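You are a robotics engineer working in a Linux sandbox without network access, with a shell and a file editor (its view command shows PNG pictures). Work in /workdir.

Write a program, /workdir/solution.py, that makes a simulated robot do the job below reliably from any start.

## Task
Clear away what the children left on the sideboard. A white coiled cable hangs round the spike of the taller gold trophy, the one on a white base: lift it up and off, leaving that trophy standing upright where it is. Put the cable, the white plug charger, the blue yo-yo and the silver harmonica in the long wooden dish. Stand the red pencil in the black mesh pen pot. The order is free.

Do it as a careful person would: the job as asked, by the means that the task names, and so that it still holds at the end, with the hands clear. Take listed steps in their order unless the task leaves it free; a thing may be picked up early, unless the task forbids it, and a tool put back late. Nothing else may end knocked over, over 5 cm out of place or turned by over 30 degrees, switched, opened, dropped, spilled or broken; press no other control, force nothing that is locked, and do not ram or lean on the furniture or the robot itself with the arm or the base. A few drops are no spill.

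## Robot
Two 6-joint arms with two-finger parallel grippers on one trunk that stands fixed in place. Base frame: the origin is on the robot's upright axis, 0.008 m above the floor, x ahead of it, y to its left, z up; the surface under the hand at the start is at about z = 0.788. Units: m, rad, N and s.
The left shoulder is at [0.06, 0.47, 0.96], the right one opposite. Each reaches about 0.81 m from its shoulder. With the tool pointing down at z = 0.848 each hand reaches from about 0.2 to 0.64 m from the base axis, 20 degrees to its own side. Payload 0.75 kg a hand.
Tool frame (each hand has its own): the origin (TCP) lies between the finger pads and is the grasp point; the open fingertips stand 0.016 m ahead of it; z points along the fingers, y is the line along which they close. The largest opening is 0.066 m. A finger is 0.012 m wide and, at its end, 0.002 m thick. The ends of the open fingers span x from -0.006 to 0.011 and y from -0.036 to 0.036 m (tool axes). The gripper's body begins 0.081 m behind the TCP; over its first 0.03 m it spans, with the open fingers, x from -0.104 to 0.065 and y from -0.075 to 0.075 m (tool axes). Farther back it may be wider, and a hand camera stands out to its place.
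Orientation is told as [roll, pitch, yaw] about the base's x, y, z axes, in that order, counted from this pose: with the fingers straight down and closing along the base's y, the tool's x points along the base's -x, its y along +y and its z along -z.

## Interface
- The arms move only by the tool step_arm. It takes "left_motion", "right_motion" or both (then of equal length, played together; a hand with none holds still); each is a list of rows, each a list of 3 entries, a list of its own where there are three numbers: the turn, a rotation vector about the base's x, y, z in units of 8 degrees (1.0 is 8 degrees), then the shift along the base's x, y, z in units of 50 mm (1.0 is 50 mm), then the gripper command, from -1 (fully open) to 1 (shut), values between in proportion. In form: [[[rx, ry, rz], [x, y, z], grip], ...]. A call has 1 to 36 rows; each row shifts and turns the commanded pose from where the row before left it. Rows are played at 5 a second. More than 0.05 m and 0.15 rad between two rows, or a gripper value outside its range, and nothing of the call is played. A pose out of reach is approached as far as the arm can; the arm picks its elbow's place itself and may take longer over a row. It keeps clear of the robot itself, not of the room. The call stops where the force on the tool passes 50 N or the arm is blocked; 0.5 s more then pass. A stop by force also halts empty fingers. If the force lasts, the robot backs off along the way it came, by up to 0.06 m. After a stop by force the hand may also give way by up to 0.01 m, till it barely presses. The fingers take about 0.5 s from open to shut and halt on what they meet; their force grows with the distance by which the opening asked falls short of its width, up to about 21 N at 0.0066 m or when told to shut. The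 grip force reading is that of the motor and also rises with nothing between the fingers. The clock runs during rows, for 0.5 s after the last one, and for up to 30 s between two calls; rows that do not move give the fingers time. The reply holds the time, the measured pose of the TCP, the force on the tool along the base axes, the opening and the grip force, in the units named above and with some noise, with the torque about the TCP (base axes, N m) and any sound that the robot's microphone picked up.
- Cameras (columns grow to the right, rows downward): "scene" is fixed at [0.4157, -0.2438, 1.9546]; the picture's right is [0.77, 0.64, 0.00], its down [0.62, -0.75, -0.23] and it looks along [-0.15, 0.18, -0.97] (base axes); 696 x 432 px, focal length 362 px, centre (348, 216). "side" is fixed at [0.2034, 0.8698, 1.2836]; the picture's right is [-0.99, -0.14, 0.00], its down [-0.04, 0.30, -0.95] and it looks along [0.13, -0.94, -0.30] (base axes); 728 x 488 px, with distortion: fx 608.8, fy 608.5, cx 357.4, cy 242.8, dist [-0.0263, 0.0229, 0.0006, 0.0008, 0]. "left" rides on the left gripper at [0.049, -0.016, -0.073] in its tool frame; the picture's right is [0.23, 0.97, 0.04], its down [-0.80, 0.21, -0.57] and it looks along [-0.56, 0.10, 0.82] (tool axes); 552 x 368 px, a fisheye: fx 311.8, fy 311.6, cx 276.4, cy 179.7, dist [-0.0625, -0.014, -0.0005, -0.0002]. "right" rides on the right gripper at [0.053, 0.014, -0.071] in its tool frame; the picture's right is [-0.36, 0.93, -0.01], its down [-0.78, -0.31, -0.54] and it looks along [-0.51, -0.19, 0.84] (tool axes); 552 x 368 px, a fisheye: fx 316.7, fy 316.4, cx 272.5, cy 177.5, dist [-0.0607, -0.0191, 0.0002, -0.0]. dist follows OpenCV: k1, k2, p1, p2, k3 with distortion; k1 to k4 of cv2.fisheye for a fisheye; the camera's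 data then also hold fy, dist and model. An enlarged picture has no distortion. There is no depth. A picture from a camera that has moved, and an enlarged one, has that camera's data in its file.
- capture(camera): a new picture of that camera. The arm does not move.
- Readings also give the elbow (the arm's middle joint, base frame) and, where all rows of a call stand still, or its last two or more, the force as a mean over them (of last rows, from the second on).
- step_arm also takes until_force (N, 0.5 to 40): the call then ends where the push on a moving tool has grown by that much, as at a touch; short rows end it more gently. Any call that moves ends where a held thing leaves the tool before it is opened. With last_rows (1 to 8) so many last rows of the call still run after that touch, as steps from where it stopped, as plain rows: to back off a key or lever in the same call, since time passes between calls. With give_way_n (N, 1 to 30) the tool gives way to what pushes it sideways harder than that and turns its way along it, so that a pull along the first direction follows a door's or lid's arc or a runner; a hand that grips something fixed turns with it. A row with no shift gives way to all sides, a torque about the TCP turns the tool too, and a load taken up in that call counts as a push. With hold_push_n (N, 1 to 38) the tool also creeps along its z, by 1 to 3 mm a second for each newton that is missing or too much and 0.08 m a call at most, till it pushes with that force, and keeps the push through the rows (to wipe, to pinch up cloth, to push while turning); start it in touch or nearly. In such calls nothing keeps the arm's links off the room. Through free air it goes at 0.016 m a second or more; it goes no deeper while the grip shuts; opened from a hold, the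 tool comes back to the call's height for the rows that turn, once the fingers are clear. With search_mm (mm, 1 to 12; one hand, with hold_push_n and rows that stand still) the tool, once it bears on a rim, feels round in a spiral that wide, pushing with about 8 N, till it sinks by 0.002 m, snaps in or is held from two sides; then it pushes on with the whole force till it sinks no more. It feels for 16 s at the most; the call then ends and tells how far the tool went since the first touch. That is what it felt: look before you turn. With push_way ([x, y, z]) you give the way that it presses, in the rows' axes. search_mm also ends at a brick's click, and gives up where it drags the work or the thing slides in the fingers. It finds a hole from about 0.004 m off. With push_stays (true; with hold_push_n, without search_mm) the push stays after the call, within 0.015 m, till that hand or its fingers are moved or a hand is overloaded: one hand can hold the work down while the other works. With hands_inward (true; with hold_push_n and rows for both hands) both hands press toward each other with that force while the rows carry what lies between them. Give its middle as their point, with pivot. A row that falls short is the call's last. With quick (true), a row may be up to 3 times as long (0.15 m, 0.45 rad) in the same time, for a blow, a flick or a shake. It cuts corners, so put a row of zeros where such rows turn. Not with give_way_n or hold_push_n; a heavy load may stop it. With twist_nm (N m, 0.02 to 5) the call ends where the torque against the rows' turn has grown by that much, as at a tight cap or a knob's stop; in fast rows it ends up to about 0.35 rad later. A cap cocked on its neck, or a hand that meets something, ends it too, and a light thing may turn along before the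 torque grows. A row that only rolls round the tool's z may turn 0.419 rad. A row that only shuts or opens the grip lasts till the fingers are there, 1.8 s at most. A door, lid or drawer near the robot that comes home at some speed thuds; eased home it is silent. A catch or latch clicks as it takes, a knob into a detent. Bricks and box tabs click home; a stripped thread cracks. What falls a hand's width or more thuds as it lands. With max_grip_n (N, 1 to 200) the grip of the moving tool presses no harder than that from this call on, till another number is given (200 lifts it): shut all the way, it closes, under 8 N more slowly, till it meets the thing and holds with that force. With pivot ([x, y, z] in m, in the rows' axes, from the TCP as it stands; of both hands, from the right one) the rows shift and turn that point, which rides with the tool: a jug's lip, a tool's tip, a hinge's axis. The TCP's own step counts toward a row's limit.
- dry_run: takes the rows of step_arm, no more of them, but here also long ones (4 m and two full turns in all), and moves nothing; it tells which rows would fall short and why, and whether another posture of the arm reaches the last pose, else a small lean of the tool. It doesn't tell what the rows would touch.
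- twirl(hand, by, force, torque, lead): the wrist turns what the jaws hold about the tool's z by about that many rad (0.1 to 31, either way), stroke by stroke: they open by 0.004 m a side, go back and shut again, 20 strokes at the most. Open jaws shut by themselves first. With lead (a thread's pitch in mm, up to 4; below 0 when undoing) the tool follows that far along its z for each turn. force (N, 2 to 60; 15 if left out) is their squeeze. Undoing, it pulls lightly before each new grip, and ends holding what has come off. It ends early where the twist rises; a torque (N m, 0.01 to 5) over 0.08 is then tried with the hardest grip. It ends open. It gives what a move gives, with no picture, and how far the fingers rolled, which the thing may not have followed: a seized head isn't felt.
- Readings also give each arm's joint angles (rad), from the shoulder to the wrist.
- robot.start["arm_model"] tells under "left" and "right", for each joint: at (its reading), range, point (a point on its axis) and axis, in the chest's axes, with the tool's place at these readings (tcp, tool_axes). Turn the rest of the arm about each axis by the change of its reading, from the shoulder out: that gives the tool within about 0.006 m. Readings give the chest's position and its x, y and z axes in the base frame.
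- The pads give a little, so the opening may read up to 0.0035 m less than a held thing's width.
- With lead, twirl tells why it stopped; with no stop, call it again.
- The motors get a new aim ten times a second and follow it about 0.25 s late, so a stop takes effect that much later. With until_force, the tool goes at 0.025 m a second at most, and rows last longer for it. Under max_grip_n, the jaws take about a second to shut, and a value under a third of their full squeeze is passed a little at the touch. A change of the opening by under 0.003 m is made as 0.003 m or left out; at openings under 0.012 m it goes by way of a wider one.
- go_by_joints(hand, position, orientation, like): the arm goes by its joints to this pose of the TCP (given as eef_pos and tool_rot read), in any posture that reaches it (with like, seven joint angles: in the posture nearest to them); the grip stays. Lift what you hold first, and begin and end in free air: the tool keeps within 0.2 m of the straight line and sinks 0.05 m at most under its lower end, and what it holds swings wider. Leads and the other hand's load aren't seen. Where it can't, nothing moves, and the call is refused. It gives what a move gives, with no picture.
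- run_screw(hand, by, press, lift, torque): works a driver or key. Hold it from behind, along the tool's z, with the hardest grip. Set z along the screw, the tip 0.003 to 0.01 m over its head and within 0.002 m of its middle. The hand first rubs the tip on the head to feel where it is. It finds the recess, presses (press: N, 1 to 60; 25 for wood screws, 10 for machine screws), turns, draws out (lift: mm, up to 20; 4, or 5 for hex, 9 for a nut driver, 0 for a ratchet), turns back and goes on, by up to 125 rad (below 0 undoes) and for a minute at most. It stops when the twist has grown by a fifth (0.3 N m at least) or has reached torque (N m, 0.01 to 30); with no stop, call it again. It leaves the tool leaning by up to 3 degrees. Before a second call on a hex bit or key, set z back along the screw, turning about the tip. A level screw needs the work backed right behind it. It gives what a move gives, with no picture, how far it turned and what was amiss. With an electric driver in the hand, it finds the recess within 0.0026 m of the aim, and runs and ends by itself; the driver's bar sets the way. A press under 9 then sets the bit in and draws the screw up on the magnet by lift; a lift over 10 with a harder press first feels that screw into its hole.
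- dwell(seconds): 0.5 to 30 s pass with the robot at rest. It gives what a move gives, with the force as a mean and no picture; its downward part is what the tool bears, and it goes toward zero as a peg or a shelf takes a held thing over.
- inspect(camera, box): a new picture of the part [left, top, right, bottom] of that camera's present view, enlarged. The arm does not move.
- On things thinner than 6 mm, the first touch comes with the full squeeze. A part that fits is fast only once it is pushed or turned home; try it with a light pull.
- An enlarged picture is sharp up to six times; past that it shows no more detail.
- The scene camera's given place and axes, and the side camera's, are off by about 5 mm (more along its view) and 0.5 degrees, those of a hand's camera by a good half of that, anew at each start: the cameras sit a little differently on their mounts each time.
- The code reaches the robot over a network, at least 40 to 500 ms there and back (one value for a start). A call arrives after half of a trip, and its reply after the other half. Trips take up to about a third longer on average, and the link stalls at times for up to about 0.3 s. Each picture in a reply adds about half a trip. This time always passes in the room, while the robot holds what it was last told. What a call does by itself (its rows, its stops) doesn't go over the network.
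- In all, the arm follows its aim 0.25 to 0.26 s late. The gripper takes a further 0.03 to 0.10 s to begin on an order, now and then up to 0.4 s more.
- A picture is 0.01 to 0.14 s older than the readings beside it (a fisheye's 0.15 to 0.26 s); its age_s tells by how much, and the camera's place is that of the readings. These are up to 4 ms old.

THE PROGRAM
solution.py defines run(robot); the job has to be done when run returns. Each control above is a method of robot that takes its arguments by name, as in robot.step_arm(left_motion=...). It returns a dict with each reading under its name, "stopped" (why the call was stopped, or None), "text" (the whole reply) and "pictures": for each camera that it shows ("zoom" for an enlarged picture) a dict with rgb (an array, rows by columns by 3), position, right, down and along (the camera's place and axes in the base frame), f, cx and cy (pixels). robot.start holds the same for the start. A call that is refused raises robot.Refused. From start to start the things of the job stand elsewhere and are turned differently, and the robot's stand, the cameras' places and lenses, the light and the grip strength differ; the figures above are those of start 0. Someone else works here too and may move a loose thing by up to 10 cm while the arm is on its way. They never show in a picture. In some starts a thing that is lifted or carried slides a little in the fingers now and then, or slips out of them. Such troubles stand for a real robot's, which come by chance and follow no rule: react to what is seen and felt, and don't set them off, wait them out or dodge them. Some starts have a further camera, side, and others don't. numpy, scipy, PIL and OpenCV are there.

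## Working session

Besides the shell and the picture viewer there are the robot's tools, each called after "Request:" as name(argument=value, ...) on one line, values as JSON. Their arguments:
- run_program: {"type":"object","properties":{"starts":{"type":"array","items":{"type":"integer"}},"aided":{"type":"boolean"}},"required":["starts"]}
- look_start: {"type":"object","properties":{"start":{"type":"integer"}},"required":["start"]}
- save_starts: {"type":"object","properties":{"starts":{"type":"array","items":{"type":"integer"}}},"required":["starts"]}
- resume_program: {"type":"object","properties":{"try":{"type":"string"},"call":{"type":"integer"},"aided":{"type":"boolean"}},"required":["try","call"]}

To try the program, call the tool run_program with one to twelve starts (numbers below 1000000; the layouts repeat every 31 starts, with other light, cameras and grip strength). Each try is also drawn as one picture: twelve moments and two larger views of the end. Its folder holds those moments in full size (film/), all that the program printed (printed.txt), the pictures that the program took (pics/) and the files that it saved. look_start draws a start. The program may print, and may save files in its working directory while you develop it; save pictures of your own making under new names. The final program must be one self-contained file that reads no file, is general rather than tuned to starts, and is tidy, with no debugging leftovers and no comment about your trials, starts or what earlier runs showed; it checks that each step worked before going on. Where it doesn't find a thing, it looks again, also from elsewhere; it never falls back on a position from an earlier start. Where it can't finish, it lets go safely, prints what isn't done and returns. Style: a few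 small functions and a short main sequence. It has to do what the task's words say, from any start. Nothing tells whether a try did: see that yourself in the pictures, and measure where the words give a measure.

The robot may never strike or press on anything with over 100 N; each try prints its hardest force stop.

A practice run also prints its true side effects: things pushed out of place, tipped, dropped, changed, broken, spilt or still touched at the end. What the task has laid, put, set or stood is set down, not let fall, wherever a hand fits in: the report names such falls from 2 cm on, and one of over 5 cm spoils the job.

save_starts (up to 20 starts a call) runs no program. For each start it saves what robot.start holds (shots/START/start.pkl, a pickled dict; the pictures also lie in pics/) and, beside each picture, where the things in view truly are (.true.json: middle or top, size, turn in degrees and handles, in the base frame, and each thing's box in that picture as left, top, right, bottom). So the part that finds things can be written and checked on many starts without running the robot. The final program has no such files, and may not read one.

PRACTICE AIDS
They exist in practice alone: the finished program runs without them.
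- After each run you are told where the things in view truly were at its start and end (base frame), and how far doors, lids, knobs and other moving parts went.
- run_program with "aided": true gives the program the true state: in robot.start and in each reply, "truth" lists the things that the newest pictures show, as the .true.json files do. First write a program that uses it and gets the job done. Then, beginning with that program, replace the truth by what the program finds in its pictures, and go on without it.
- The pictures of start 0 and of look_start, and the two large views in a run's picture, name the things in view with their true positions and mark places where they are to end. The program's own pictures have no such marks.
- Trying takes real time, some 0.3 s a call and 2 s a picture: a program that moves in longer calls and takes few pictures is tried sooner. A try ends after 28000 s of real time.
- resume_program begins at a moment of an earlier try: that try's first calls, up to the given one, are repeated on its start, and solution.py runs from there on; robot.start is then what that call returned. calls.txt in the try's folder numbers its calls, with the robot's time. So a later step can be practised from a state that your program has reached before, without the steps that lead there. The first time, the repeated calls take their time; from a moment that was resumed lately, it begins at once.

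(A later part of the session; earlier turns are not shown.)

```bash
cd /workdir; cat src/a_head.py src/b_shapes.py src/c_vision.py
```

```text
"""Clear the sideboard: cable, charger, yo-yo and harmonica into the dish, pencil into the pen pot.

The things are found by fitting their outlines to the pictures. The arms are calibrated against
them with the hand cameras. Then one thing at a time is planned, moved and looked for again.
Lengths are in metres and angles in radians, unless they are marked as millimetres.
"""
from copy import copy
from dataclasses import dataclass, replace

import cv2
import numpy as np
from scipy import ndimage
from scipy.optimize import least_squares
from scipy.sparse.csgraph import dijkstra
from scipy.spatial.transform import Rotation

MM = 0.001
UP = np.array([0.0, 0.0, 1.0])
RANDOM = np.random.default_rng(0)


# ---------------------------------------------------------------- Geometry and search

def turn(axes, *angles):
    """Rotation matrices for successive turns about the named axes."""
    result = np.eye(3)
    for axis, angle in zip(axes, angles):
        i, j = {"x": (1, 2), "y": (2, 0), "z": (0, 1)}[axis]
        step = np.tile(np.eye(3), np.shape(angle) + (1, 1))
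        step[..., i, i] = step[..., j, j] = np.cos(angle)
        step[..., j, i], step[..., i, j] = np.sin(angle), -np.sin(angle)
        result = result @ step
    return result


def length(vectors):
    return np.sqrt(np.einsum("...i,...i", vectors, vectors))


def unit(vectors):
    return vectors / (length(vectors)[..., None] + 1e-12)


def vectors(*parts):
    return np.stack(np.broadcast_arrays(*parts), axis=-1)


def placed(points, origin, axes):
    """Points given in a frame, or in each of many frames, as seen from outside it."""
    return np.expand_dims(origin, -2) + points @ np.swapaxes(axes, -1, -2)


def excess(value, limit=0.0):
    return np.maximum(value - limit, 0.0)


def search(cost, seeds, spread, rounds, lines=4, brood=128, last_step=0.05):
    """Breed ever fewer lines of parameter rows towards the least cost. Returns the best row and its cost."""
    best = seeds[np.argsort(cost(seeds))]
    for step, count in np.geomspace([1, lines], [last_step, 1], rounds):
        best = best[:round(count)]
        size = len(best), brood // len(best), len(spread)
        young = best[:, None] + RANDOM.normal(size=size) * (RANDOM.random(size) < 0.4) * spread * step
        young[:, 0] = best
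        costs = cost(np.vstack(young)).reshape(size[:2])
        best = young[np.arange(len(best)), costs.argmin(axis=1)][np.argsort(costs.min(axis=1))]
    return best[0], costs.min()


# ---------------------------------------------------------------- What the things look like (mm)

WHITE, BLUE, BROWN, RED, DARK = range(5)


def loop(tint, half_x, half_y, z, power=2, count=32, tube=0, rise=0, hole=False, start=0.5):
    """Edges round a superellipse. Each row: point, tangent, tube radius, half height, tint."""
    angle = np.linspace(0, 2 * np.pi, 721)
    circle = vectors(np.cos(angle), np.sin(angle))
    curve = np.sign(circle) * np.abs(circle) ** (2 / power) * [half_x, half_y]
    run = np.r_[0, np.cumsum(length(np.diff(curve, axis=0)))]
    stops = (np.arange(count) + start) * run[-1] / count
    x, y = (np.interp(stops, run, part) for part in curve.T)
    dx, dy = (np.interp(stops, run, part) * (-1 if hole else 1) for part in unit(np.gradient(curve, axis=0)).T)
    return vectors(x, y, z, dx, dy, 0, tube, rise, tint)


def rod(tint, start, end, radii, count):
    """Edges along both sides of a rod or cone."""
    points = np.linspace(start, end, count).T
    radius = np.linspace(*radii, count)
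    return np.vstack([vectors(*points, *(side * np.subtract(end, start)), radius, 0, tint) for side in (1, -1)])


def block(half_x, half_y, corner, bottom, top, x=0, wall=np.inf):
    """An upright solid with rounded corners, hollow if it has a wall."""
    return np.array([x, half_x, half_y, corner, bottom, top, wall]) * MM


def disc(radius, bottom, top, wall=np.inf):
    return block(radius, radius, radius, bottom, top, wall=wall)


ROUND = np.zeros((1, 3))
OBLONG = vectors(0, 0, np.radians(np.arange(0, 180, 10)))
TILTED = np.array([[0, 0, 0], [0.7, 0, 0], [0, 0.7, 0], [0.5, 0.5, 0], [0.5, -0.5, 0]])


class Shape:
    """A thing's edges, for finding it, and its solid blocks, for keeping clear of it."""

    def __init__(self, attitudes, edges, blocks, size_range=0.09):
        self.attitudes, self.blocks, self.size_range = attitudes, blocks, size_range
        edges = np.vstack(edges)
        self.points, self.tangents = edges[:, :3] * MM, edges[:, 3:6]
        self.tube, self.rise, self.tints = edges[:, 6:7] * MM, edges[:, 7:8] * MM, edges[:, 8]
        self.width, self.height = min(2 * blocks[0][2], blocks[0][6]), blocks[0][5]


# The first shape of each thing is the usual one; a second one is the thing lying on its side.
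SHAPES = {
    "dish": [Shape(OBLONG, [loop(BROWN, 150, 68, 46, 3.3, 64)],
                   [block(126, 63, 50, 0, 22, wall=12),
                    block(138, 66, 53, 22, 35, wall=10), block(148, 68, 55, 35, 48, wall=8)])],
    "pen pot": [Shape(ROUND, [loop(DARK, 40, 40, 4, rise=3), loop(DARK, 38, 38, 96, count=20, tube=2),
                              loop(DARK, 38, 38, 96, count=12, tube=2, hole=True)],
                      [disc(41, 0, 99, wall=5)], 0.04)],
    "cable": [Shape(TILTED, [loop(WHITE, 30, 30, 7, tube=4.3, rise=2.2),
                             loop(WHITE, 30, 30, 7, tube=4.3, rise=2.2, hole=True)],
                    [disc(35, 1, 13, wall=10), block(23, 26, 12, 2, 12, x=58)])],
    "trophy": [Shape(ROUND, [loop(BROWN, 34, 34, 212, count=20), loop(BROWN, 18, 18, 38, count=12),
                             loop(WHITE, 28, 28, 18, 12, 24, rise=18),
                             rod(BROWN, (0, 0, 90), (0, 0, 122), (8, 20), 4),
                             rod(BROWN, (0, 0, 130), (0, 0, 178), (21, 25), 6),
                             rod(BROWN, (0, 0, 185), (0, 0, 208), (26.5, 33), 4)],
                     [block(29, 29, 3, 0, 38), disc(14, 38, 110), disc(26, 110, 185), disc(35, 185, 206),
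                      disc(35, 206, 214, wall=5), disc(8, 206, 238), disc(11.5, 238, 270), disc(14.5, 270, 346)],
                     0.06)],
    "yo-yo": [Shape(ROUND, [loop(BLUE, 21, 21, 18, tube=6, rise=10)], [disc(27.5, 0, 36)]),
              Shape(OBLONG, [loop(BLUE, 21.5, 12, 27, 5, tube=6, rise=12)], [block(27.5, 18, 6, 0, 55)])],
    "pencil": [Shape(OBLONG, [rod(RED, (-61, 0, 3.5), (61, 0, 3.5), (3.6, 3.6), 18),
                              [[65, 0, 3.5, 0, 1, 0, 0, 0, RED], [-65, 0, 3.5, 0, -1, 0, 0, 0, RED]] * 3,
                              rod(BROWN, (68, 0, 3.5), (76, 0, 3.5), (3, 1.5), 4)],
                     [block(75, 3.6, 1, 0, 7, x=8)], 0.02)],
    "harmonica": [Shape(OBLONG, [loop(WHITE, 47, 10, 18, 14, 40, tube=3)], [block(51, 14, 2, 0, 21.5)]),
                  Shape(OBLONG, [loop(WHITE, 48, 8, 14, 14, 40, tube=3, rise=10)], [block(51, 11, 2, 0, 28)])],
    "charger": [Shape(OBLONG, [loop(WHITE, 19, 13.5, 12, 9, tube=4.5, rise=7),
                               rod(WHITE, (31, 9.5, 12), (36, 9.5, 12), (1.5, 1.5), 2),
                               rod(WHITE, (31, -9.5, 12), (36, -9.5, 12), (1.5, 1.5), 2)],
                      [block(24, 18, 5, 0, 24), block(8, 11, 1, 10, 14, x=31)]),
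                Shape(OBLONG, [loop(WHITE, 19, 7.5, 18, 9, tube=4.5, rise=13),
                               rod(WHITE, (31, 0, 27), (36, 0, 27), (1.5, 1.5), 3)],
                      [block(24, 12, 5, 0, 36), block(8, 2, 1, 7, 29, x=31)])],
}


@dataclass
class Thing:
    """A shape at a pose: x, y, z of its foot, its turns about x, y and z, and its scale."""
    name: str
    shape: Shape
    pose: np.ndarray
    score: float = 0.0

    @property
    def origin(self):
        return self.pose[:3]

    @property
    def axes(self):
        return turn("xyz", *self.pose[3:6])

    @property
    def scale(self):
        return self.pose[6]

    def turned(self, angle):
        return replace(self, pose=self.pose + [0, 0, 0, 0, 0, angle, 0])

    def hulls(self):
        """Points round the bottom and top of each block, in the thing's own axes."""
        for x, half_x, half_y, corner, bottom, top, _ in self.shape.blocks:
            rim = loop(0, half_x, half_y, 0, 2 * min(half_x, half_y) / corner, 16, start=0)[:, :3]
            yield np.vstack([rim + [x, 0, bottom], rim + [x, 0, top]]) * self.scale

    def distance(self, points):
        """How far the points are outside the thing."""
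        x, y, z = np.moveaxis((points - self.origin) @ self.axes / self.scale, -1, 0)
        nearest = np.inf
        for middle, half_x, half_y, corner, bottom, top, wall in self.shape.blocks:
            dx, dy = abs(x - middle) - half_x + corner, abs(y) - half_y + corner
            side = beyond(dx, dy) - corner
            nearest = np.minimum(nearest, beyond(np.maximum(side, -side - wall), np.maximum(z - top, bottom - z)))
        return nearest * self.scale


def beyond(first, second):
    """The signed distance from a corner, given the distances beyond its two sides."""
    return np.sqrt(excess(first) ** 2 + excess(second) ** 2) + np.minimum(np.maximum(first, second), 0)


# ---------------------------------------------------------------- Finding things in pictures

UNSEEN, SEEN = 0.3, 0.52  # an outline's score where it is hidden, and the least that counts as found
CELL = 2.5 * MM
AREA = vectors(*np.meshgrid(np.arange(0.17, 0.85, CELL), np.arange(-0.65, 0.65, CELL), indexing="ij"), 0)


class View:
    """A picture, split into tints. `locate` gives the camera's place and axes as now calibrated."""

    def __init__(self, picture, locate, blind, table_points):
        self.picture, self.locate, self.blind, self.hidden = picture, locate, blind, blind.copy()
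        red, green, blue = np.log(cv2.GaussianBlur(np.float32(picture["rgb"]), (0, 0), 0.7) + 6).transpose(2, 0, 1)
        colours = np.dstack([blue - red, red - green, (red + green + blue) / 3])
        cool, ruddy, light = (colours - self.table_colour(colours, table_points)).transpose(2, 0, 1).copy()
        pale = np.minimum(cool / 0.1 + excess(light) / 0.25, 2.5)
        white = np.clip(np.minimum(pale, excess(np.minimum(5 * (light + 1), 10 * (0.75 - cool)))), -1.5, None)
        self.tints = np.stack([white, excess(cool) / 0.5, -cool / 0.25, ruddy / 0.5, -light / 0.45])
        light = cv2.medianBlur(light, 5)
        edges = cv2.GaussianBlur(light, (0, 0), 2.5) - cv2.GaussianBlur(light, (0, 0), 1.2) > 0.04
        self.busy = grow(edges, 4) | grow((abs(cv2.medianBlur(cool, 5)) > 0.13) | (light < -1.05), 1)

    def table_colour(self, colours, table_points):
        """The colour that the bare table has, or would have, at each pixel."""
        small = colours[4::8, 4::8]
        on_table = np.zeros(small.shape[:2] + (1,), np.float32)
        columns, rows = self.pixels(table_points[self.look_up(self.hidden, table_points) == 0]).astype(int).T // 8
        on_table[np.minimum(rows, len(small) - 1), np.minimum(columns, small.shape[1] - 1)] = 1
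        colour = np.median(small[on_table[..., 0] >= on_table.max()], axis=0)
        for _ in range(6):
            weight = on_table * np.exp(-length((small - colour) / [0.08, 0.06, 0.35])[..., None] ** 2)
            total = cv2.GaussianBlur(np.dstack([small * weight, weight]), (0, 0), 6)
            colour = (total[..., :3] + 0.002 * colour) / (total[..., 3:] + 0.002)
        return cv2.resize(np.float32(colour), colours.shape[1::-1])

    def pixels(self, points):
        eye, axes = self.locate()
        return lens(self.picture, (points - eye) @ axes)

    def look_up(self, mask, points):
        """The mask's value where the points are seen; 1 outside the picture."""
        return ndimage.map_coordinates(mask, np.moveaxis(self.pixels(points), -1, 0)[::-1], order=0, cval=1)

    def tint(self, points, which):
        """The tint seen at the points; NaN where they are hidden or outside the picture."""
        column, row = np.moveaxis(self.pixels(points), -1, 0)
        value = ndimage.map_coordinates(self.tints, np.broadcast_arrays(which, row, column), order=1)
        return np.where(ndimage.map_coordinates(self.hidden, [row, column], order=0, cval=1), np.nan, value)

    def hiding(self, mask):
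        view = copy(self)
        view.hidden = mask
        return view

    def uncovered(self):
        """The view without the parts hidden that things found in it cover."""
        return self.hiding(self.blind)

    def unexplained(self):
        """The mask of larger patches that are neither bare table nor a thing that was found."""
        patches = cv2.morphologyEx(self.busy & ~self.blind, cv2.MORPH_CLOSE, np.ones((11, 11)))
        patches = cv2.morphologyEx(np.uint8(ndimage.binary_fill_holes(patches)), cv2.MORPH_OPEN, np.ones((7, 7)))
        _, labels, stats, _ = cv2.connectedComponentsWithStats(patches)
        return np.uint8((labels > 0) & (stats[labels, cv2.CC_STAT_AREA] > 700))

    def cover(self, thing):
        """The mask of the picture that a thing covers."""
        return paint(self.hidden.shape, [self.pixels(placed(hull, thing.origin, thing.axes)) for hull in thing.hulls()])


def lens(picture, points):
    """Pixels of points that are given in the camera's axes."""
    depth = np.maximum(points[..., 2:], MM)
    flat = points[..., :2] / depth
    if picture.get("model") == "fisheye":
        angle = np.arctan(length(flat))
        flat = unit(flat) * (angle * np.polyval([*picture["dist"][::-1], 1], angle ** 2))[..., None]
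    return flat * [picture["f"], picture.get("fy", picture["f"])] + [picture["cx"], picture["cy"]]


def camera_frame(picture):
    return np.array(picture["position"]), np.column_stack([picture[axis] for axis in ("right", "down", "along")])


def paint(size, patches):
    mask = np.zeros(size, np.uint8)
    for pixels in patches:
        cv2.fillConvexPoly(mask, cv2.convexHull(np.rint(pixels).astype(np.int32)), 1)
    return mask


def grow(mask, pixels):
    return cv2.dilate(np.uint8(mask), cv2.getStructuringElement(cv2.MORPH_ELLIPSE, (2 * pixels + 1,) * 2))


def silhouette(shape, poses, view):
    """For each pose, points on the shape's outline as the view sees it, and the way outward there."""
    axes, scale = turn("xyz", *poses[:, 3:6].T), poses[:, 6, None, None]
    points = placed(scale * shape.points, poses[:, :3], axes)
    out = unit(np.cross(placed(shape.tangents, np.zeros(3), axes), view.locate()[0] - points))
    up = axes[:, None, :, 2]
    return points + scale * (shape.tube * out + shape.rise * up * np.sign((out * up).sum(-1, keepdims=True))), out


def contrast(shape, poses, view, gap):
    """For each pose, how much of the shape's outline shows a step in its tint (-1 to 1)."""
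    rim, out = silhouette(shape, poses, view)
    inside, outside = view.tint(np.stack([rim - gap * out, rim + gap * out]), shape.tints)
    return np.nan_to_num(np.tanh(inside - outside), nan=UNSEEN).mean(axis=1)


def merit(thing, view):
    """A match's score; less for a pale thing that is dark in parts or runs on into something larger."""
    if thing.name not in ("harmonica", "charger"):
        return thing.score
    rim, out = silhouette(thing.shape, thing.pose[None], view)
    dark = np.nan_to_num(view.tint(rim - 5 * MM * out, DARK) - 0.6).clip(0, 1)
    return thing.score - 0.4 * dark.mean() - 0.4 * (view.tint(rim + 10 * MM * out, WHITE) > 0.6).mean()


def fit(thing, views, shift=4 * MM, lift=0.0, tilt=0.0, yaw=0.1, scale=0.03, tries=300):
    """The thing, moved by about the given amounts to where its outline fits the views best."""
    def cost(poses, gap):
        misshapen = excess(abs(poses[:, 6] - 1), thing.shape.size_range) + excess(length(poses[:, 3:5]), 0.85)
        return 10 * misshapen - sum(contrast(thing.shape, poses, view, gap) for view in views) / len(views)

    has_sides = thing.shape.attitudes is OBLONG or thing.name == "trophy"
    spread = np.array([shift, shift, lift, tilt, tilt, yaw * has_sides, scale])
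    seeds = np.vstack([thing.pose, thing.pose + spread * RANDOM.normal(size=(tries, 7))])
    spread = np.minimum(spread, [4 * MM, 4 * MM, 4 * MM, 0.15, 0.15, 0.1, 0.03])
    rough, _ = search(lambda poses: cost(poses, 3.5 * MM), seeds, spread, 7, tries // 75, 100 + tries // 8, 0.3)
    pose, _ = search(lambda poses: cost(poses, 1.2 * MM), rough[None], spread / 2, rounds=9)
    score = max(contrast(thing.shape, pose[None], view, 2.2 * MM)[0] for view in views)
    return replace(thing, pose=pose, score=score)


def likely_poses(shape, view, z, allowed):
    """The few places in the allowed part of AREA where the view's edges look most like the shape."""
    main = (shape.tints == shape.tints[0]) & (shape.points[:, 2] == shape.points[0, 2])
    left, top, width, height = cv2.boundingRect(cv2.dilate(np.uint8(allowed), np.ones((61, 61))))
    part = np.s_[top:top + height + 2, left:left + width + 2]
    area, allowed, count = AREA[part], allowed[part], 6 if allowed.mean() > 0.03 else 2
    tint = view.tint(area + UP * (z + shape.points[0, 2]), shape.tints[0]).astype(np.float32)
    slopes = np.nan_to_num([cv2.Sobel(tint, -1, i, 1 - i, ksize=5) / 48 for i in (0, 1)])
    slopes /= np.sqrt(1 + (slopes ** 2).sum(axis=0))
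    scores = []
    for attitude in shape.attitudes:
        axes = turn("xyz", *attitude)
        out = unit(np.cross(shape.tangents[main] @ axes.T, UP))
        cells = np.rint((shape.points[main] * [1, 1, 0] @ axes.T + shape.tube[main] * out) / CELL).astype(int)[:, :2]
        reach = abs(cells).max()
        kernel = np.zeros((2 * reach + 1, 2 * reach + 1, 3), np.float32)
        np.add.at(kernel, tuple((cells + reach).T), -out)
        scores.append(sum(cv2.filter2D(slopes[i], -1, kernel[..., i]) for i in (0, 1)))
    best = np.max(scores, axis=0) * allowed
    peaks = np.argwhere((best == ndimage.maximum_filter(best, 9)) & (best > 0))
    for i, j in sorted(peaks, key=lambda cell: -best[tuple(cell)])[:count]:
        yield np.r_[area[i, j, :2], z, shape.attitudes[np.argmax([score[i, j] for score in scores])], 1]


def find(name, view, z, allowed, **freedom):
    """The best match for a thing with its foot at height z, or None."""
    best, least = None, SEEN
    for shape in SHAPES[name]:
        matches = [fit(Thing(name, shape, pose), [view], **freedom) for pose in likely_poses(shape, view, z, allowed)]
        if name in ("pencil", "charger"):
            matches += [fit(match.turned(angle), [view], yaw=0.03)
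                        for match in matches for angle in (0, np.pi) if match.score > least - 0.1]
        for match in matches:
            if merit(match, view) > least:
                best, least = match, merit(match, view)
        least += 0.12 if best else 0.05
    return best


def aim_plugs(cable, views, either_way_up):
    """The cable, turned to its plugs: they show white beside the coil, a quarter turn on from its black strap."""
    angles, radii = np.meshgrid(np.radians(np.arange(0, 360, 3)), np.r_[28, 31, 44:70:3])
    rings = cable.scale * MM * vectors(radii * np.cos(angles), radii * np.sin(angles), 8)
    white, dark, brown = np.nan_to_num([[view.tint(placed(rings, cable.origin, cable.axes), tint) for view in views]
                                        for tint in (WHITE, DARK, BROWN)])
    strap = ndimage.gaussian_filter1d((dark - excess(brown)).clip(0, 2)[:, :2].mean(axis=(0, 1)), 3, mode="wrap")
    plugs = ndimage.gaussian_filter1d((white - dark).clip(0, 2)[:, 2:].mean(axis=(0, 1)), 7, mode="wrap")
    past_strap = np.maximum(np.roll(strap, 30), np.roll(strap, -30) * either_way_up)
    return cable.turned(angles[0, np.argmax(plugs + past_strap)])


def overhead_picture(whole, parts, table):
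    """The scene camera's pictures, joined into one that looks straight down at 1 mm a pixel."""
    eye = np.array(whole["position"])
    joined = dict(position=eye, right=[0, -1, 0], down=[-1, 0, 0], along=-UP, rgb=np.zeros((850, 1500, 3), np.uint8),
                  f=(eye[2] - table) / MM, cx=(0.75 - eye[1]) / MM, cy=(0.95 - eye[0]) / MM)
    corners = vectors([0.3, 0.3, 0.6, 0.6], [-0.3, 0.3, 0.3, -0.3], table) - eye
    for picture in [whole, *parts]:
        pixels = [np.float32(lens(each, corners @ camera_frame(each)[1])) for each in (picture, joined)]
        cv2.warpPerspective(np.maximum(picture["rgb"], 1), cv2.getPerspectiveTransform(*pixels), (1500, 850),
                            joined["rgb"], borderMode=cv2.BORDER_TRANSPARENT)
    return joined
```

```bash
cd /workdir; cat src/d_room.py src/e_arm.py
```

```text
# ---------------------------------------------------------------- What is known of the room

JOBS = {"cable": "dish", "yo-yo": "dish", "charger": "dish", "harmonica": "dish", "pencil": "pen pot"}
TABLE_DEPTH, CUP_HEIGHT, SPIKE_HEIGHT = 0.45, 0.216, 0.346
STANDING_PENCIL = Shape(ROUND, [loop(RED, 40, 40, 120)], [disc(62, 90, 158)])
VOXEL = 0.01
SPACE = vectors(*np.meshgrid(*(np.arange(*span, VOXEL) for span in ((0.1, 0.9), (-0.7, 0.7), (0, 0.6))), indexing="ij"))


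class Room:
    """The sideboard, the things on it and the space that other things take up."""

    def __init__(self, robot):
        self.robot = robot
        self.errors = np.zeros(7)  # the scene camera's shift and turn, and the table's height
        self.edge = np.array([0.3, 0.0])  # the front edge: its x at y = 0, and its slope
        self.things, self.view, self.clutter = {}, None, None
        self.may_hang = True  # whether the cable can still be on the trophy
        self.misses = []  # things that a hand's camera did not find where the scene camera showed them

    @property
    def table(self):
        return 0.795 + self.errors[6]

    def depth(self, points):
        """How far the points lie behind the sideboard's front edge."""
        return points[..., 0] - self.edge[0] - self.edge[1] * points[..., 1]

    def on_table(self, margin=0.0):
        return abs(self.depth(AREA) - TABLE_DEPTH / 2) < TABLE_DEPTH / 2 - margin

    def table_points(self):
        return AREA[self.on_table(0.02)] + UP * self.table

    def hangs(self, thing):
        return thing is not None and thing.name == "cable" and thing.origin[2] > self.table + 0.1

    def in_dish(self, points):
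        """Under 1 for points within the dish's rim."""
        dish = self.things["dish"]
        return (abs(((points - dish.origin) @ dish.axes)[..., :2] / dish.scale / [0.143, 0.063]) ** 3.3).sum(axis=-1)

    def is_done(self, name):
        thing = self.things.get(name)
        if not thing or JOBS.get(name) not in self.things:
            return False
        if name == "pencil":
            return thing.shape is STANDING_PENCIL
        return not self.hangs(thing) and self.in_dish(thing.origin) < 0.8

    def enlargements(self, whole):
        """Enlarged parts of the scene camera's picture that between them show the sideboard."""
        size, (eye, axes) = np.array(whole["rgb"].shape[1::-1]), camera_frame(whole)
        wanted = lens(whole, (AREA[12:-24:8, 60:-20:8].reshape(-1, 3) + UP * self.table - eye) @ axes).clip(0, size - 1)
        low, span = wanted.min(axis=0), np.ptp(wanted, axis=0) + 1
        step = span / np.ceil(span / (size * whole["f"] / 1100))
        tiles, counts = np.unique((wanted - low) // step, axis=0, return_counts=True)
        for tile in tiles[counts > 20]:
            box = np.r_[low + tile * step - 1, low + (tile + 1) * step + 1].clip(0, np.tile(size, 2))
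            yield self.robot.inspect(camera="scene", box=box.tolist())["pictures"]["zoom"]

    def scene_view(self, sharp, arm=None):
        """What the scene camera sees now, past the arm if one is out; if sharp, put together from enlarged parts."""
        def locate():
            return eye + self.errors[:3], turn("xyz", *self.errors[3:6]) @ axes

        whole = self.robot.capture(camera="scene")["pictures"]["scene"]
        picture = overhead_picture(whole, list(self.enlargements(whole)) if sharp else [], self.table)
        (eye, axes), blind = camera_frame(picture), grow(picture["rgb"].max(axis=2) == 0, 5)
        for middle, radius in zip(*arm.balls(arm.joints, arm.width)) if arm else ():
            pixel, size = lens(picture, (middle - eye) @ axes), (radius + 0.012) * picture["f"] / (eye - middle)[2]
            cv2.circle(blind, pixel.astype(int), int(size), 1, -1)
        return View(picture, locate, blind, self.table_points())

    def survey(self):
        """Look at the sideboard, with the arms out of the way, and bring everything up to date."""
        view = self.scene_view(sharp=True)
        self.find_edge(view)
        self.update(view)
        self.map_clutter(view)
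        self.view = view

    def update(self, view):
        """Find each thing in turn; what one covers can't be taken for a later one."""
        for name in SHAPES:
            thing = self.locate(name, view)
            self.things.pop(name, None)
            if thing:
                self.things[name] = thing
                view.busy &= ~grow(view.cover(thing), 9)
                if name != "dish" and not self.hangs(thing):
                    view.hidden |= view.cover(thing)
            if name == "trophy" and "cable" in self.things:
                view.hidden |= view.cover(self.things["cable"])

    def still_there(self, name, arm):
        """Whether a large thing is where it was, seen past the arm above it. If not, all is looked for anew."""
        known, views = self.things[name], [self.scene_view(False, arm), arm.look(self)]
        matches = [known] + [fit(known, views, shift=shift, scale=0, tries=3000) for shift in (2 * MM, 0.05)]
        poses = np.array([match.pose for match in matches])
        best = matches[np.argmax(sum(contrast(known.shape, poses, view, 3 * MM) for view in views) - [0, 0.1, 0.25])]
        if length(best.origin - known.origin) < 0.008:
            return True
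        self.things[name] = best
        self.update(self.scene_view(True, arm))
        self.things[name] = best
        return False

    def missed(self, thing):
        self.misses.append(thing)
        del self.things[thing.name]

    def find_edge(self, view):
        """The front edge is the line along which the warm top meets the cooler floor."""
        def cost(lines):
            y = np.linspace(-0.55, 0.55, 80)
            points = vectors(lines[:, :1] + lines[:, 1:] * y, y, self.table)
            top, floor = (view.tint(points + [step, 0, 0], BROWN) for step in (4 * MM, -4 * MM))
            bare = 1 - view.look_up(view.busy, points + [0.015, 0, 0])
            return -np.nan_to_num(np.tanh(4 * (top - floor)) * bare * np.exp(-(top / 0.3) ** 2)).mean(axis=1)

        lines = vectors(*np.meshgrid(np.arange(0.18, 0.38, 0.004), np.arange(-0.2, 0.2, 0.01))).reshape(-1, 2)
        self.edge, _ = search(cost, lines, [2 * MM, 0.005], rounds=4)
        y = np.array([-0.8, 0.8, 0.8, -0.8])
        floor = vectors(self.edge[0] + self.edge[1] * y + [0.008, 0.008, -0.4, -0.4], y, self.table)
        view.busy &= ~paint(view.busy.shape, [view.pixels(floor)])

    def locate(self, name, view):
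        """Where the view shows a thing: near its last place if it is still there, else anywhere."""
        known = self.things.get(name)
        if name == "trophy":
            return self.locate_trophy(known, view)
        if known and known.shape is not STANDING_PENCIL:
            near = fit(known, [view.uncovered() if self.is_done(name) else view], shift=6 * MM, scale=0.01)
            if near.score > SEEN + 0.05:
                return self.settled(near, [view])
        found = self.search(name, view)
        if found and not (self.is_done(name) and self.was_there(found)):
            return self.settled(found, [view])
        if name == "pencil":
            return Thing(name, STANDING_PENCIL, self.things["pen pot"].pose) if self.pencil_stands(view) else None
        return known if known and self.may_be_there(known, view) else None

    def was_there(self, match):
        """Whether the match already showed in the last survey, while the thing itself was elsewhere."""
        return contrast(match.shape, match.pose[None], self.view.uncovered(), 2.2 * MM)[0] > match.score - 0.15

    def may_be_there(self, thing, view):
        """Whether a thing whose outline isn't seen is largely hidden, or shows in part among others in the dish."""
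        tint = view.tint(placed(thing.scale * thing.shape.points, thing.origin, thing.axes), thing.shape.tints)
        return (np.isnan(tint) | (tint > 0) & self.is_done(thing.name)).mean() > 0.35

    def locate_trophy(self, known, view):
        """The tall trophy is the one under the cable; once known, it is followed from its last place."""
        cable = self.things.get("cable")
        if self.hangs(cable) and (not known or length(cable.origin[:2] - known.origin[:2]) > 0.035):
            pose = np.r_[cable.origin[:2], self.table, 0, 0, 0, known.scale if known else 1]
            return fit(Thing("trophy", SHAPES["trophy"][0], pose), [view], shift=0.015, yaw=1, scale=0, tries=2500)
        if not known:
            return None
        moved = fit(known, [view], shift=0.05, scale=0, tries=3000)
        return moved if moved.score > contrast(known.shape, known.pose[None], view, 3.5 * MM)[0] + 0.15 else known

    def search(self, name, view):
        """The best match anywhere on the sideboard; for the cable also at the height of the trophy's cup."""
        doubts = sum(length(AREA[..., :2] - miss.origin[:2]) < 0.04 for miss in self.misses if miss.name == name)
        allowed = self.on_table(0.005) & (doubts < 2)
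        lying = find(name, view, self.table, allowed)
        if not lying and "dish" in self.things:  # it may lie partly under the dish's rim
            lying = find(name, view.hiding(view.hidden | view.cover(self.things["dish"])), self.table, allowed)
        if name != "cable":
            return lying
        trophy = self.things.get("trophy")
        near = length(AREA[..., :2] - trophy.origin[:2]) < 0.13 if trophy else self.on_table()
        hanging = find(name, view, self.table + CUP_HEIGHT, near, tilt=0.5, tries=3000) if self.may_hang else None
        return hanging if hanging and (not trophy or not lying or hanging.score > lying.score) else lying

    def pencil_stands(self, view):
        """Whether something red shows in and above the pen pot's mouth."""
        if "pen pot" not in self.things:
            return False
        mouth = view.cover(Thing("pencil", STANDING_PENCIL, self.things["pen pot"].pose))
        return (view.tints[RED][mouth > 0] > 0.8).sum() > 12

    def settled(self, thing, views):
        """The thing, resting on what is under it."""
        if thing.name == "cable":
            thing = aim_plugs(thing, views, not self.hangs(thing))
        if not self.hangs(thing):
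            in_dish = thing.name in JOBS and "dish" in self.things and self.in_dish(thing.origin) < 0.8
            thing.pose[2] = self.table + (0.01 if in_dish else 0)
        return thing

    def map_clutter(self, view):
        """Distances from the wall and from whatever else may stand on the sideboard."""
        other = view.unexplained() | view.blind
        tall = [view.cover(self.things[name]) for name in ("trophy", "cable") if name in self.things]
        covered = np.any([view.blind, *tall], axis=0)
        feet, depth, y = SPACE[:, :, :1], self.depth(SPACE[:, :, :1]), SPACE[:, :, :1, 1]
        # Heights don't show from above: allow for a television on the right and for tall things at the back.
        height = np.select([(y < -0.3) & (depth > 0.11), depth > np.where(y > 0.4, 0.37, 0.25)], [0.55, 0.27], 0.07)
        stands = (view.look_up(grow(other, 25), feet + UP * self.table) > 0) & (depth > 0.02) & (SPACE[..., 2] < height)
        stands &= view.look_up(grow(other, 3) | covered & grow(other, 25), SPACE + UP * self.table) > 0
        self.clutter = VOXEL * (ndimage.distance_transform_edt(~(stands | (depth > TABLE_DEPTH))) - 0.5)

    def distance(self, points, without=None):
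        """How far the points are from everything but the table's top; exact up to a few centimetres."""
        cells = np.moveaxis(points - SPACE[0, 0, 0] - UP * self.table, -1, 0) / VOXEL
        nearest = ndimage.map_coordinates(self.clutter, cells, order=1, mode="nearest")
        for thing in self.things.values():
            near = length(points[..., :2] - thing.origin[:2]) < (0.22 if thing.name == "dish" else 0.14)
            if thing.name != without and near.any():
                nearest[near] = np.minimum(nearest[near], thing.distance(points[near]) - 0.02 * self.hangs(thing))
        return nearest


# ---------------------------------------------------------------- The arms

UPPER_ARM, CRANK, FOREARM, HAND = np.hypot(0.3, 0.06), np.arctan2(0.06, 0.3), 0.3, 0.2
LOWEST, HIGHEST = np.array([[-2.0, -1.7, 0.53, -2.85, 0.25, -2.9], [2.0, 1.19, 2.85, 2.85, 2.1, 2.9]])
SHOULDERS = {"left": np.array([0.06, 0.47, 0.96]), "right": np.array([0.06, -0.47, 0.96])}
WIDEST = 0.066
FINGERTIPS = np.array([3, 0, 16]) * MM
# Balls (x, y, z, radius; tool axes) that fill a shut finger and, with some room to spare, the gripper's body.
FINGER = MM * np.array([[0, 1.5, 14, 2], [7, 1.5, 14, 2], [-2, 3, 7, 3], [8, 3, 7, 3], [-4, 5, 0, 4], [8, 5, 0, 4],
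                        [-6, 8, -10, 6], [9, 8, -10, 6], [-9, 11, -22, 8], [10, 11, -22, 8],
                        [-15, 16, -40, 12], [14, 16, -40, 12], [-12, 18, -60, 13], [8, 18, -60, 13]])
BODY = MM * np.array([[x, y, -85, 27] for x in (-16, 4) for y in (-60, -30, 0, 30, 60)]
                     + [[-86, 0, -112, 42], [-50, 0, -120, 28], [-10, 0, -118, 46], [0, 0, -155, 52], [0, 0, -200, 50]])


def chain(joints):
    """The TCP's place and axes, the elbow and the wrist, all counted from the shoulder."""
    yaw, lift, bend, *wrist_joints = np.moveaxis(joints, -1, 0)
    elbow = UPPER_ARM * turn("zy", yaw, lift + CRANK)[..., 2]
    forearm = turn("zy", yaw, lift + bend)
    wrist = elbow + FOREARM * forearm[..., 2]
    axes = forearm @ turn("zyz", *wrist_joints)
    return wrist + HAND * axes[..., 2], axes, elbow, wrist


def solve(place, axes):
    """The joints for a TCP pose counted from the shoulder. Out of reach, the elbow passes its limit."""
    x, y, z = np.moveaxis(place - HAND * axes[..., 2], -1, 0)
    stretch = (x * x + y * y + z * z - UPPER_ARM ** 2 - FOREARM ** 2) / (2 * UPPER_ARM * FOREARM)
    yaw, bend = np.arctan2(y, x), np.arccos(np.clip(stretch, -1, 1))
    lift = np.arctan2(np.hypot(x, y), z) - np.arctan2(FOREARM * np.sin(bend), UPPER_ARM + FOREARM * np.cos(bend))
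    hand = np.swapaxes(turn("zy", yaw, lift + bend), -1, -2) @ axes
    return vectors(yaw, lift - CRANK, bend + CRANK - excess(stretch, 1), np.arctan2(hand[..., 1, 2], hand[..., 0, 2]),
                   np.arccos(np.clip(hand[..., 2, 2], -1, 1)), np.arctan2(hand[..., 2, 1], -hand[..., 2, 0]))


def lead(joints, sense):
    """How far the command must lie ahead of joints that move in the given sense: sag and friction."""
    _, axes, elbow, wrist = chain(joints * [0, 1, 1, 1, 1, 1])
    on_shoulder, on_elbow = wrist[0] + 0.05 * axes[0, 2], wrist[0] - elbow[0] + 0.07 * axes[0, 2]
    friction = np.array([0.18, 0.15 + 2.1 * on_shoulder, 0.43, 0.24, 0.2, 0.2])
    return np.radians(sense * friction - [0, 2.95 * on_shoulder, 1.3 * on_elbow, 0, 0, 0])


def steps_of(joints):
    """The TCP's turns and shifts between successive rows of joints."""
    places, axes, *_ = chain(np.array(joints))
    return Rotation.from_matrix(axes[1:] @ np.swapaxes(axes[:-1], 1, 2)).as_rotvec(), np.diff(places, axis=0)


class Arm:
    """One arm: where it truly is, and moves that make up for its soft joints."""

    def __init__(self, robot, side):
        self.robot, self.side, self.reply = robot, side, robot.start
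        self.sign = 1 if side == "left" else -1
        self.shoulder = SHOULDERS[side]
        self.errors = np.zeros(15)  # of the joints, the shoulder's place, and the camera's place and turn
        self.command, self.sense = self.joints + lead(self.joints, 0), np.zeros(6)
        self.opening, self.trail = WIDEST, []
        self.picture = robot.start["pictures"][side]
        (place, axes, *_), (eye, camera) = chain(self.joints), camera_frame(self.picture)
        self.mount = (eye - place - self.shoulder) @ axes, axes.T @ camera
        self.parked = solve(np.array([0.02, -0.22 * self.sign, 0.09]), turn("zy", -1.48 * self.sign, np.pi))

    @property
    def joints(self):
        axes = turn("zyxy", *self.reply[self.side + "_tool_rot"][::-1], np.pi)
        return solve(self.reply[self.side + "_eef_pos"] - self.shoulder, axes)

    @property
    def width(self):
        return self.reply[self.side + "_gripper_width"]

    @property
    def place(self):
        return self.tool(self.joints)[0]

    def tool(self, joints):
        """The true place and axes of the TCP at these joint readings."""
        place, axes, *_ = chain(joints + self.errors[:6])
        return place + self.shoulder + self.errors[6:9], axes

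    def joints_for(self, place, axes):
        return solve(place - self.shoulder - self.errors[6:9], axes) - self.errors[:6]

    def camera(self, joints):
        place, axes = self.tool(joints)
        return place + axes @ (self.mount[0] + self.errors[9:12]), axes @ turn("xyz", *self.errors[12:]) @ self.mount[1]

    def fingers(self, opening):
        spread = np.multiply.outer(opening, [[0, 0.5, 0]])
        return np.concatenate([(FINGER[:, :3] + spread) * [1, side, 1] for side in (1, -1)], axis=-2)

    def blind_spots(self, opening):
        """The mask of the hand camera's picture that the fingers and the lens's rim hide."""
        size = self.picture["rgb"].shape[:2]
        skin = (FINGER[:, 3, None, None] + 2 * MM) * np.vstack([np.eye(3), -np.eye(3)])
        hulls = [(half[:, None] + skin)[:-2].reshape(-1, 3) for half in np.split(self.fingers(opening), 2)]
        mask = paint(size, [lens(self.picture, (hull - self.mount[0]) @ self.mount[1]) for hull in hulls])
        return grow(mask, 3) | (length(vectors(*np.indices(size)) - np.divide(size, 2)) > 0.53 * size[1])

    def balls(self, joints, opening):
        """Middles and radii of balls that fill the fingers, the gripper, its camera and the arm."""
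        place, axes, elbow, wrist = chain(joints + self.errors[:6])
        body = np.vstack([BODY, np.r_[self.mount[0] - 0.005 * self.mount[1][:, 2], 0.017]])
        links = [elbow + share * (wrist - elbow) for share in np.arange(0, 0.9, 0.11)] + [0.6 * elbow, 0.8 * elbow]
        middles = np.concatenate([placed(self.fingers(opening), place, axes), placed(body[:, :3], place, axes),
                                  np.stack(links, axis=-2)], axis=-2)
        radii = np.r_[FINGER[:, 3], FINGER[:, 3], body[:, 3], [0.042] * len(links)]
        return middles + self.shoulder + self.errors[6:9], radii

    def gaps(self, room, joints, opening, without=None):
        """The gap between each of those balls and the nearest thing, the table or the robot itself."""
        points, radii = self.balls(joints, opening)
        x, y, z = np.moveaxis(points, -1, 0)
        table = z - room.table + np.where(radii < 7 * MM, 0.012, 0)  # fingertips may touch it
        trunk = np.maximum(x - 0.18, np.minimum(z - 0.87, self.sign * y + 0.12))
        base = np.maximum(length(points[..., :2] - self.shoulder[:2]) - 0.09, z - 1.0)
        return np.minimum.reduce([room.distance(points, without), table, trunk, base]) - radii

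    def play(self, steps):
        """Send rows of turns and shifts. True if all of them were played."""
        rows = [[(spin / np.radians(8)).tolist(), (shift / 0.05).tolist(), 1 - 2 * self.opening / WIDEST]
                for spin, shift in steps]
        for first in range(0, len(rows), 36):
            try:
                self.reply = self.robot.step_arm(**{self.side + "_motion": rows[first:first + 36]})
            except self.robot.Refused:
                return False
            if self.reply["stopped"] or "out of reach" in self.reply["text"]:
                return False
        return True

    def follow(self, path, touching=False):
        """Go through these joints, one set a row. True if nothing stopped the arm."""
        commands = [self.command]
        for joints, step in zip(path, np.diff(path, axis=0, prepend=[self.joints])):
            self.sense = np.clip(self.sense + step / 0.001, -1, 1)
            aim = joints + lead(joints, self.sense)
            turns, shifts = steps_of(np.linspace(commands[-1], aim, 9))
            parts = int(8 * max(length(turns).max() / 0.135, length(shifts).max() / 0.045)) + 1
            commands += list(np.linspace(commands[-1], aim, parts + 1)[1:])
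        if not self.play(zip(*steps_of(commands))):
            self.command = self.joints + lead(self.joints, 0)
            return False
        # Rows are relative, so a miss in free air tells that the command lies elsewhere than it was thought to.
        self.command = commands[-1] + (0 if touching else 0.4) * (self.joints - path[-1])
        return True

    def swing(self, joints, pace=1.0):
        """Go to these joints, turning each one evenly, with a soft start and end."""
        self.trail.append(self.joints)
        turns, shifts = steps_of(np.linspace(self.joints, joints, 9))
        count = int(max(length(turns).sum() / 0.095, length(shifts).sum() / 0.03) / pace) + 2
        share = np.linspace(0, 1, count + 1)[1:, None]
        return self.follow(self.joints + (share - 0.07 * np.sin(2 * np.pi * share)) * (joints - self.joints))

    def slide(self, place, axes, stages=1, touching=False):
        """Go straight to this pose, in stages that each correct the last. False if something is in the way."""
        start, start_axes = self.tool(self.joints)
        spin = Rotation.from_matrix(axes @ start_axes.T).as_rotvec()
        count = int(max(length(place - start) / 0.009, length(spin) / 0.05) / stages) + 1
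        for shares in np.linspace(0, 1, stages * count + 1)[1:].reshape(stages, count, 1):
            places = start + shares * (place - start)
            path = self.joints_for(places, Rotation.from_rotvec(shares * spin).as_matrix() @ start_axes)
            path = np.unwrap([self.joints, *path], axis=0)[1:]
            may_touch = touching and shares[-1] == 1
            played = self.follow(np.clip(path, LOWEST - 0.1, HIGHEST + 0.03), may_touch)
            if not played or length(self.place - places[-1]) > (0.009 if may_touch else 0.014):
                return False
        return True

    def grip(self, opening):
        self.opening = float(np.clip(opening, 0, WIDEST))
        self.play(np.zeros((2, 2, 3)))

    def fold(self):
        """Draw the hand straight back to the shoulder, then park it over the robot's own deck."""
        yaw = self.joints[0]
        self.swing(solve(np.array([0.2 * np.cos(yaw), 0.2 * np.sin(yaw), 0.18]), turn("y", np.pi)))
        self.swing(self.parked)

    def look(self, room):
        self.reply = self.robot.dwell(seconds=0.5)
        picture, joints = self.robot.capture(camera=self.side)["pictures"][self.side], self.joints
        return View(picture, lambda: self.camera(joints), self.blind_spots(self.width), room.table_points())


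def strain(joints, margin=0.0):
    """By how much joints lie outside their range."""
    return (excess(joints + margin - HIGHEST) + excess(LOWEST + margin - joints)).sum(axis=-1)


def route(room, arm, start, goal, load=None, margin=0.02):
    """Joint waypoints from start to goal that keep clear of everything, or None.

    A load is the name of the held thing and its corners in tool axes; it is kept over the table."""
    def clearance(joints):
        gap = arm.gaps(room, joints, WIDEST if load is None else arm.width, load and load[0]).min(axis=-1)
        if load:
            corners = placed(load[1], *arm.tool(joints))
            gap = np.minimum.reduce([gap, room.distance(corners, load[0]).min(axis=-1),
                                     corners[..., 2].min(axis=-1) - room.table, room.depth(corners).mean(axis=-1)])
        return gap

    def is_free(first, second):
        joints = np.linspace(first, second, int(length((second - first) * levers) / 0.008) + 2)
        needed = (ends + 0.2 * length((joints[:, None] - nodes[:2]) * levers)).min(axis=1)
        return (clearance(joints) > np.minimum(needed, margin)).all()

    levers = np.array([0.55, 0.55, 0.4, 0.2, 0.22, 0.12])
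    scatter = RANDOM.normal(size=(500, 6)) * RANDOM.uniform(0.05, 0.6, (500, 1))
    nodes = start + RANDOM.random((500, 1)) * (goal - start) + scatter
    usable = (strain(nodes) == 0) & (clearance(nodes) > margin + 0.005)
    nodes = np.vstack([start, goal, *arm.trail[-12:], nodes[usable][:150]])
    ends = clearance(nodes[:2]) - 2 * MM
    costs, cleared = length((nodes[:, None] - nodes) * levers) + 0.05, set()
    for _ in range(400):
        before = dijkstra(costs, indices=1, return_predecessors=True)[1]
        if before[0] < 0:
            break
        way = [0]
        while way[-1] != 1:
            way.append(before[way[-1]])
        untried = [leg for leg in zip(way, way[1:]) if leg not in cleared]
        blocked = next((leg for leg in untried if not is_free(*nodes[list(leg)])), None)
        if blocked is None:
            return nodes[way[1:]]
        cleared.update(zip(way, way[1:way.index(blocked[1])]))
        costs[blocked] = costs[blocked[::-1]] = np.inf
    return None


def travel(room, arm, goal, load=None, margin=0.02):
    """Take the arm to these joints by a clear way. True if it got there."""
    for room_to_spare in (margin, margin / 2):
        way = route(room, arm, arm.joints, goal, load, room_to_spare)
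        if way is not None:
            return all(arm.swing(joints, 0.7 if load else 1.0) for joints in way)
    return False


def park(room, arm):
    """Take the arm out of the scene camera's way."""
    for _ in range(3):
        if abs(arm.joints - arm.parked).max() < 0.1 or travel(room, arm, arm.parked):
            return
        place, axes = arm.tool(arm.joints)
        arm.slide(place + 0.02 * (UP - axes[:, 2]), axes)
```

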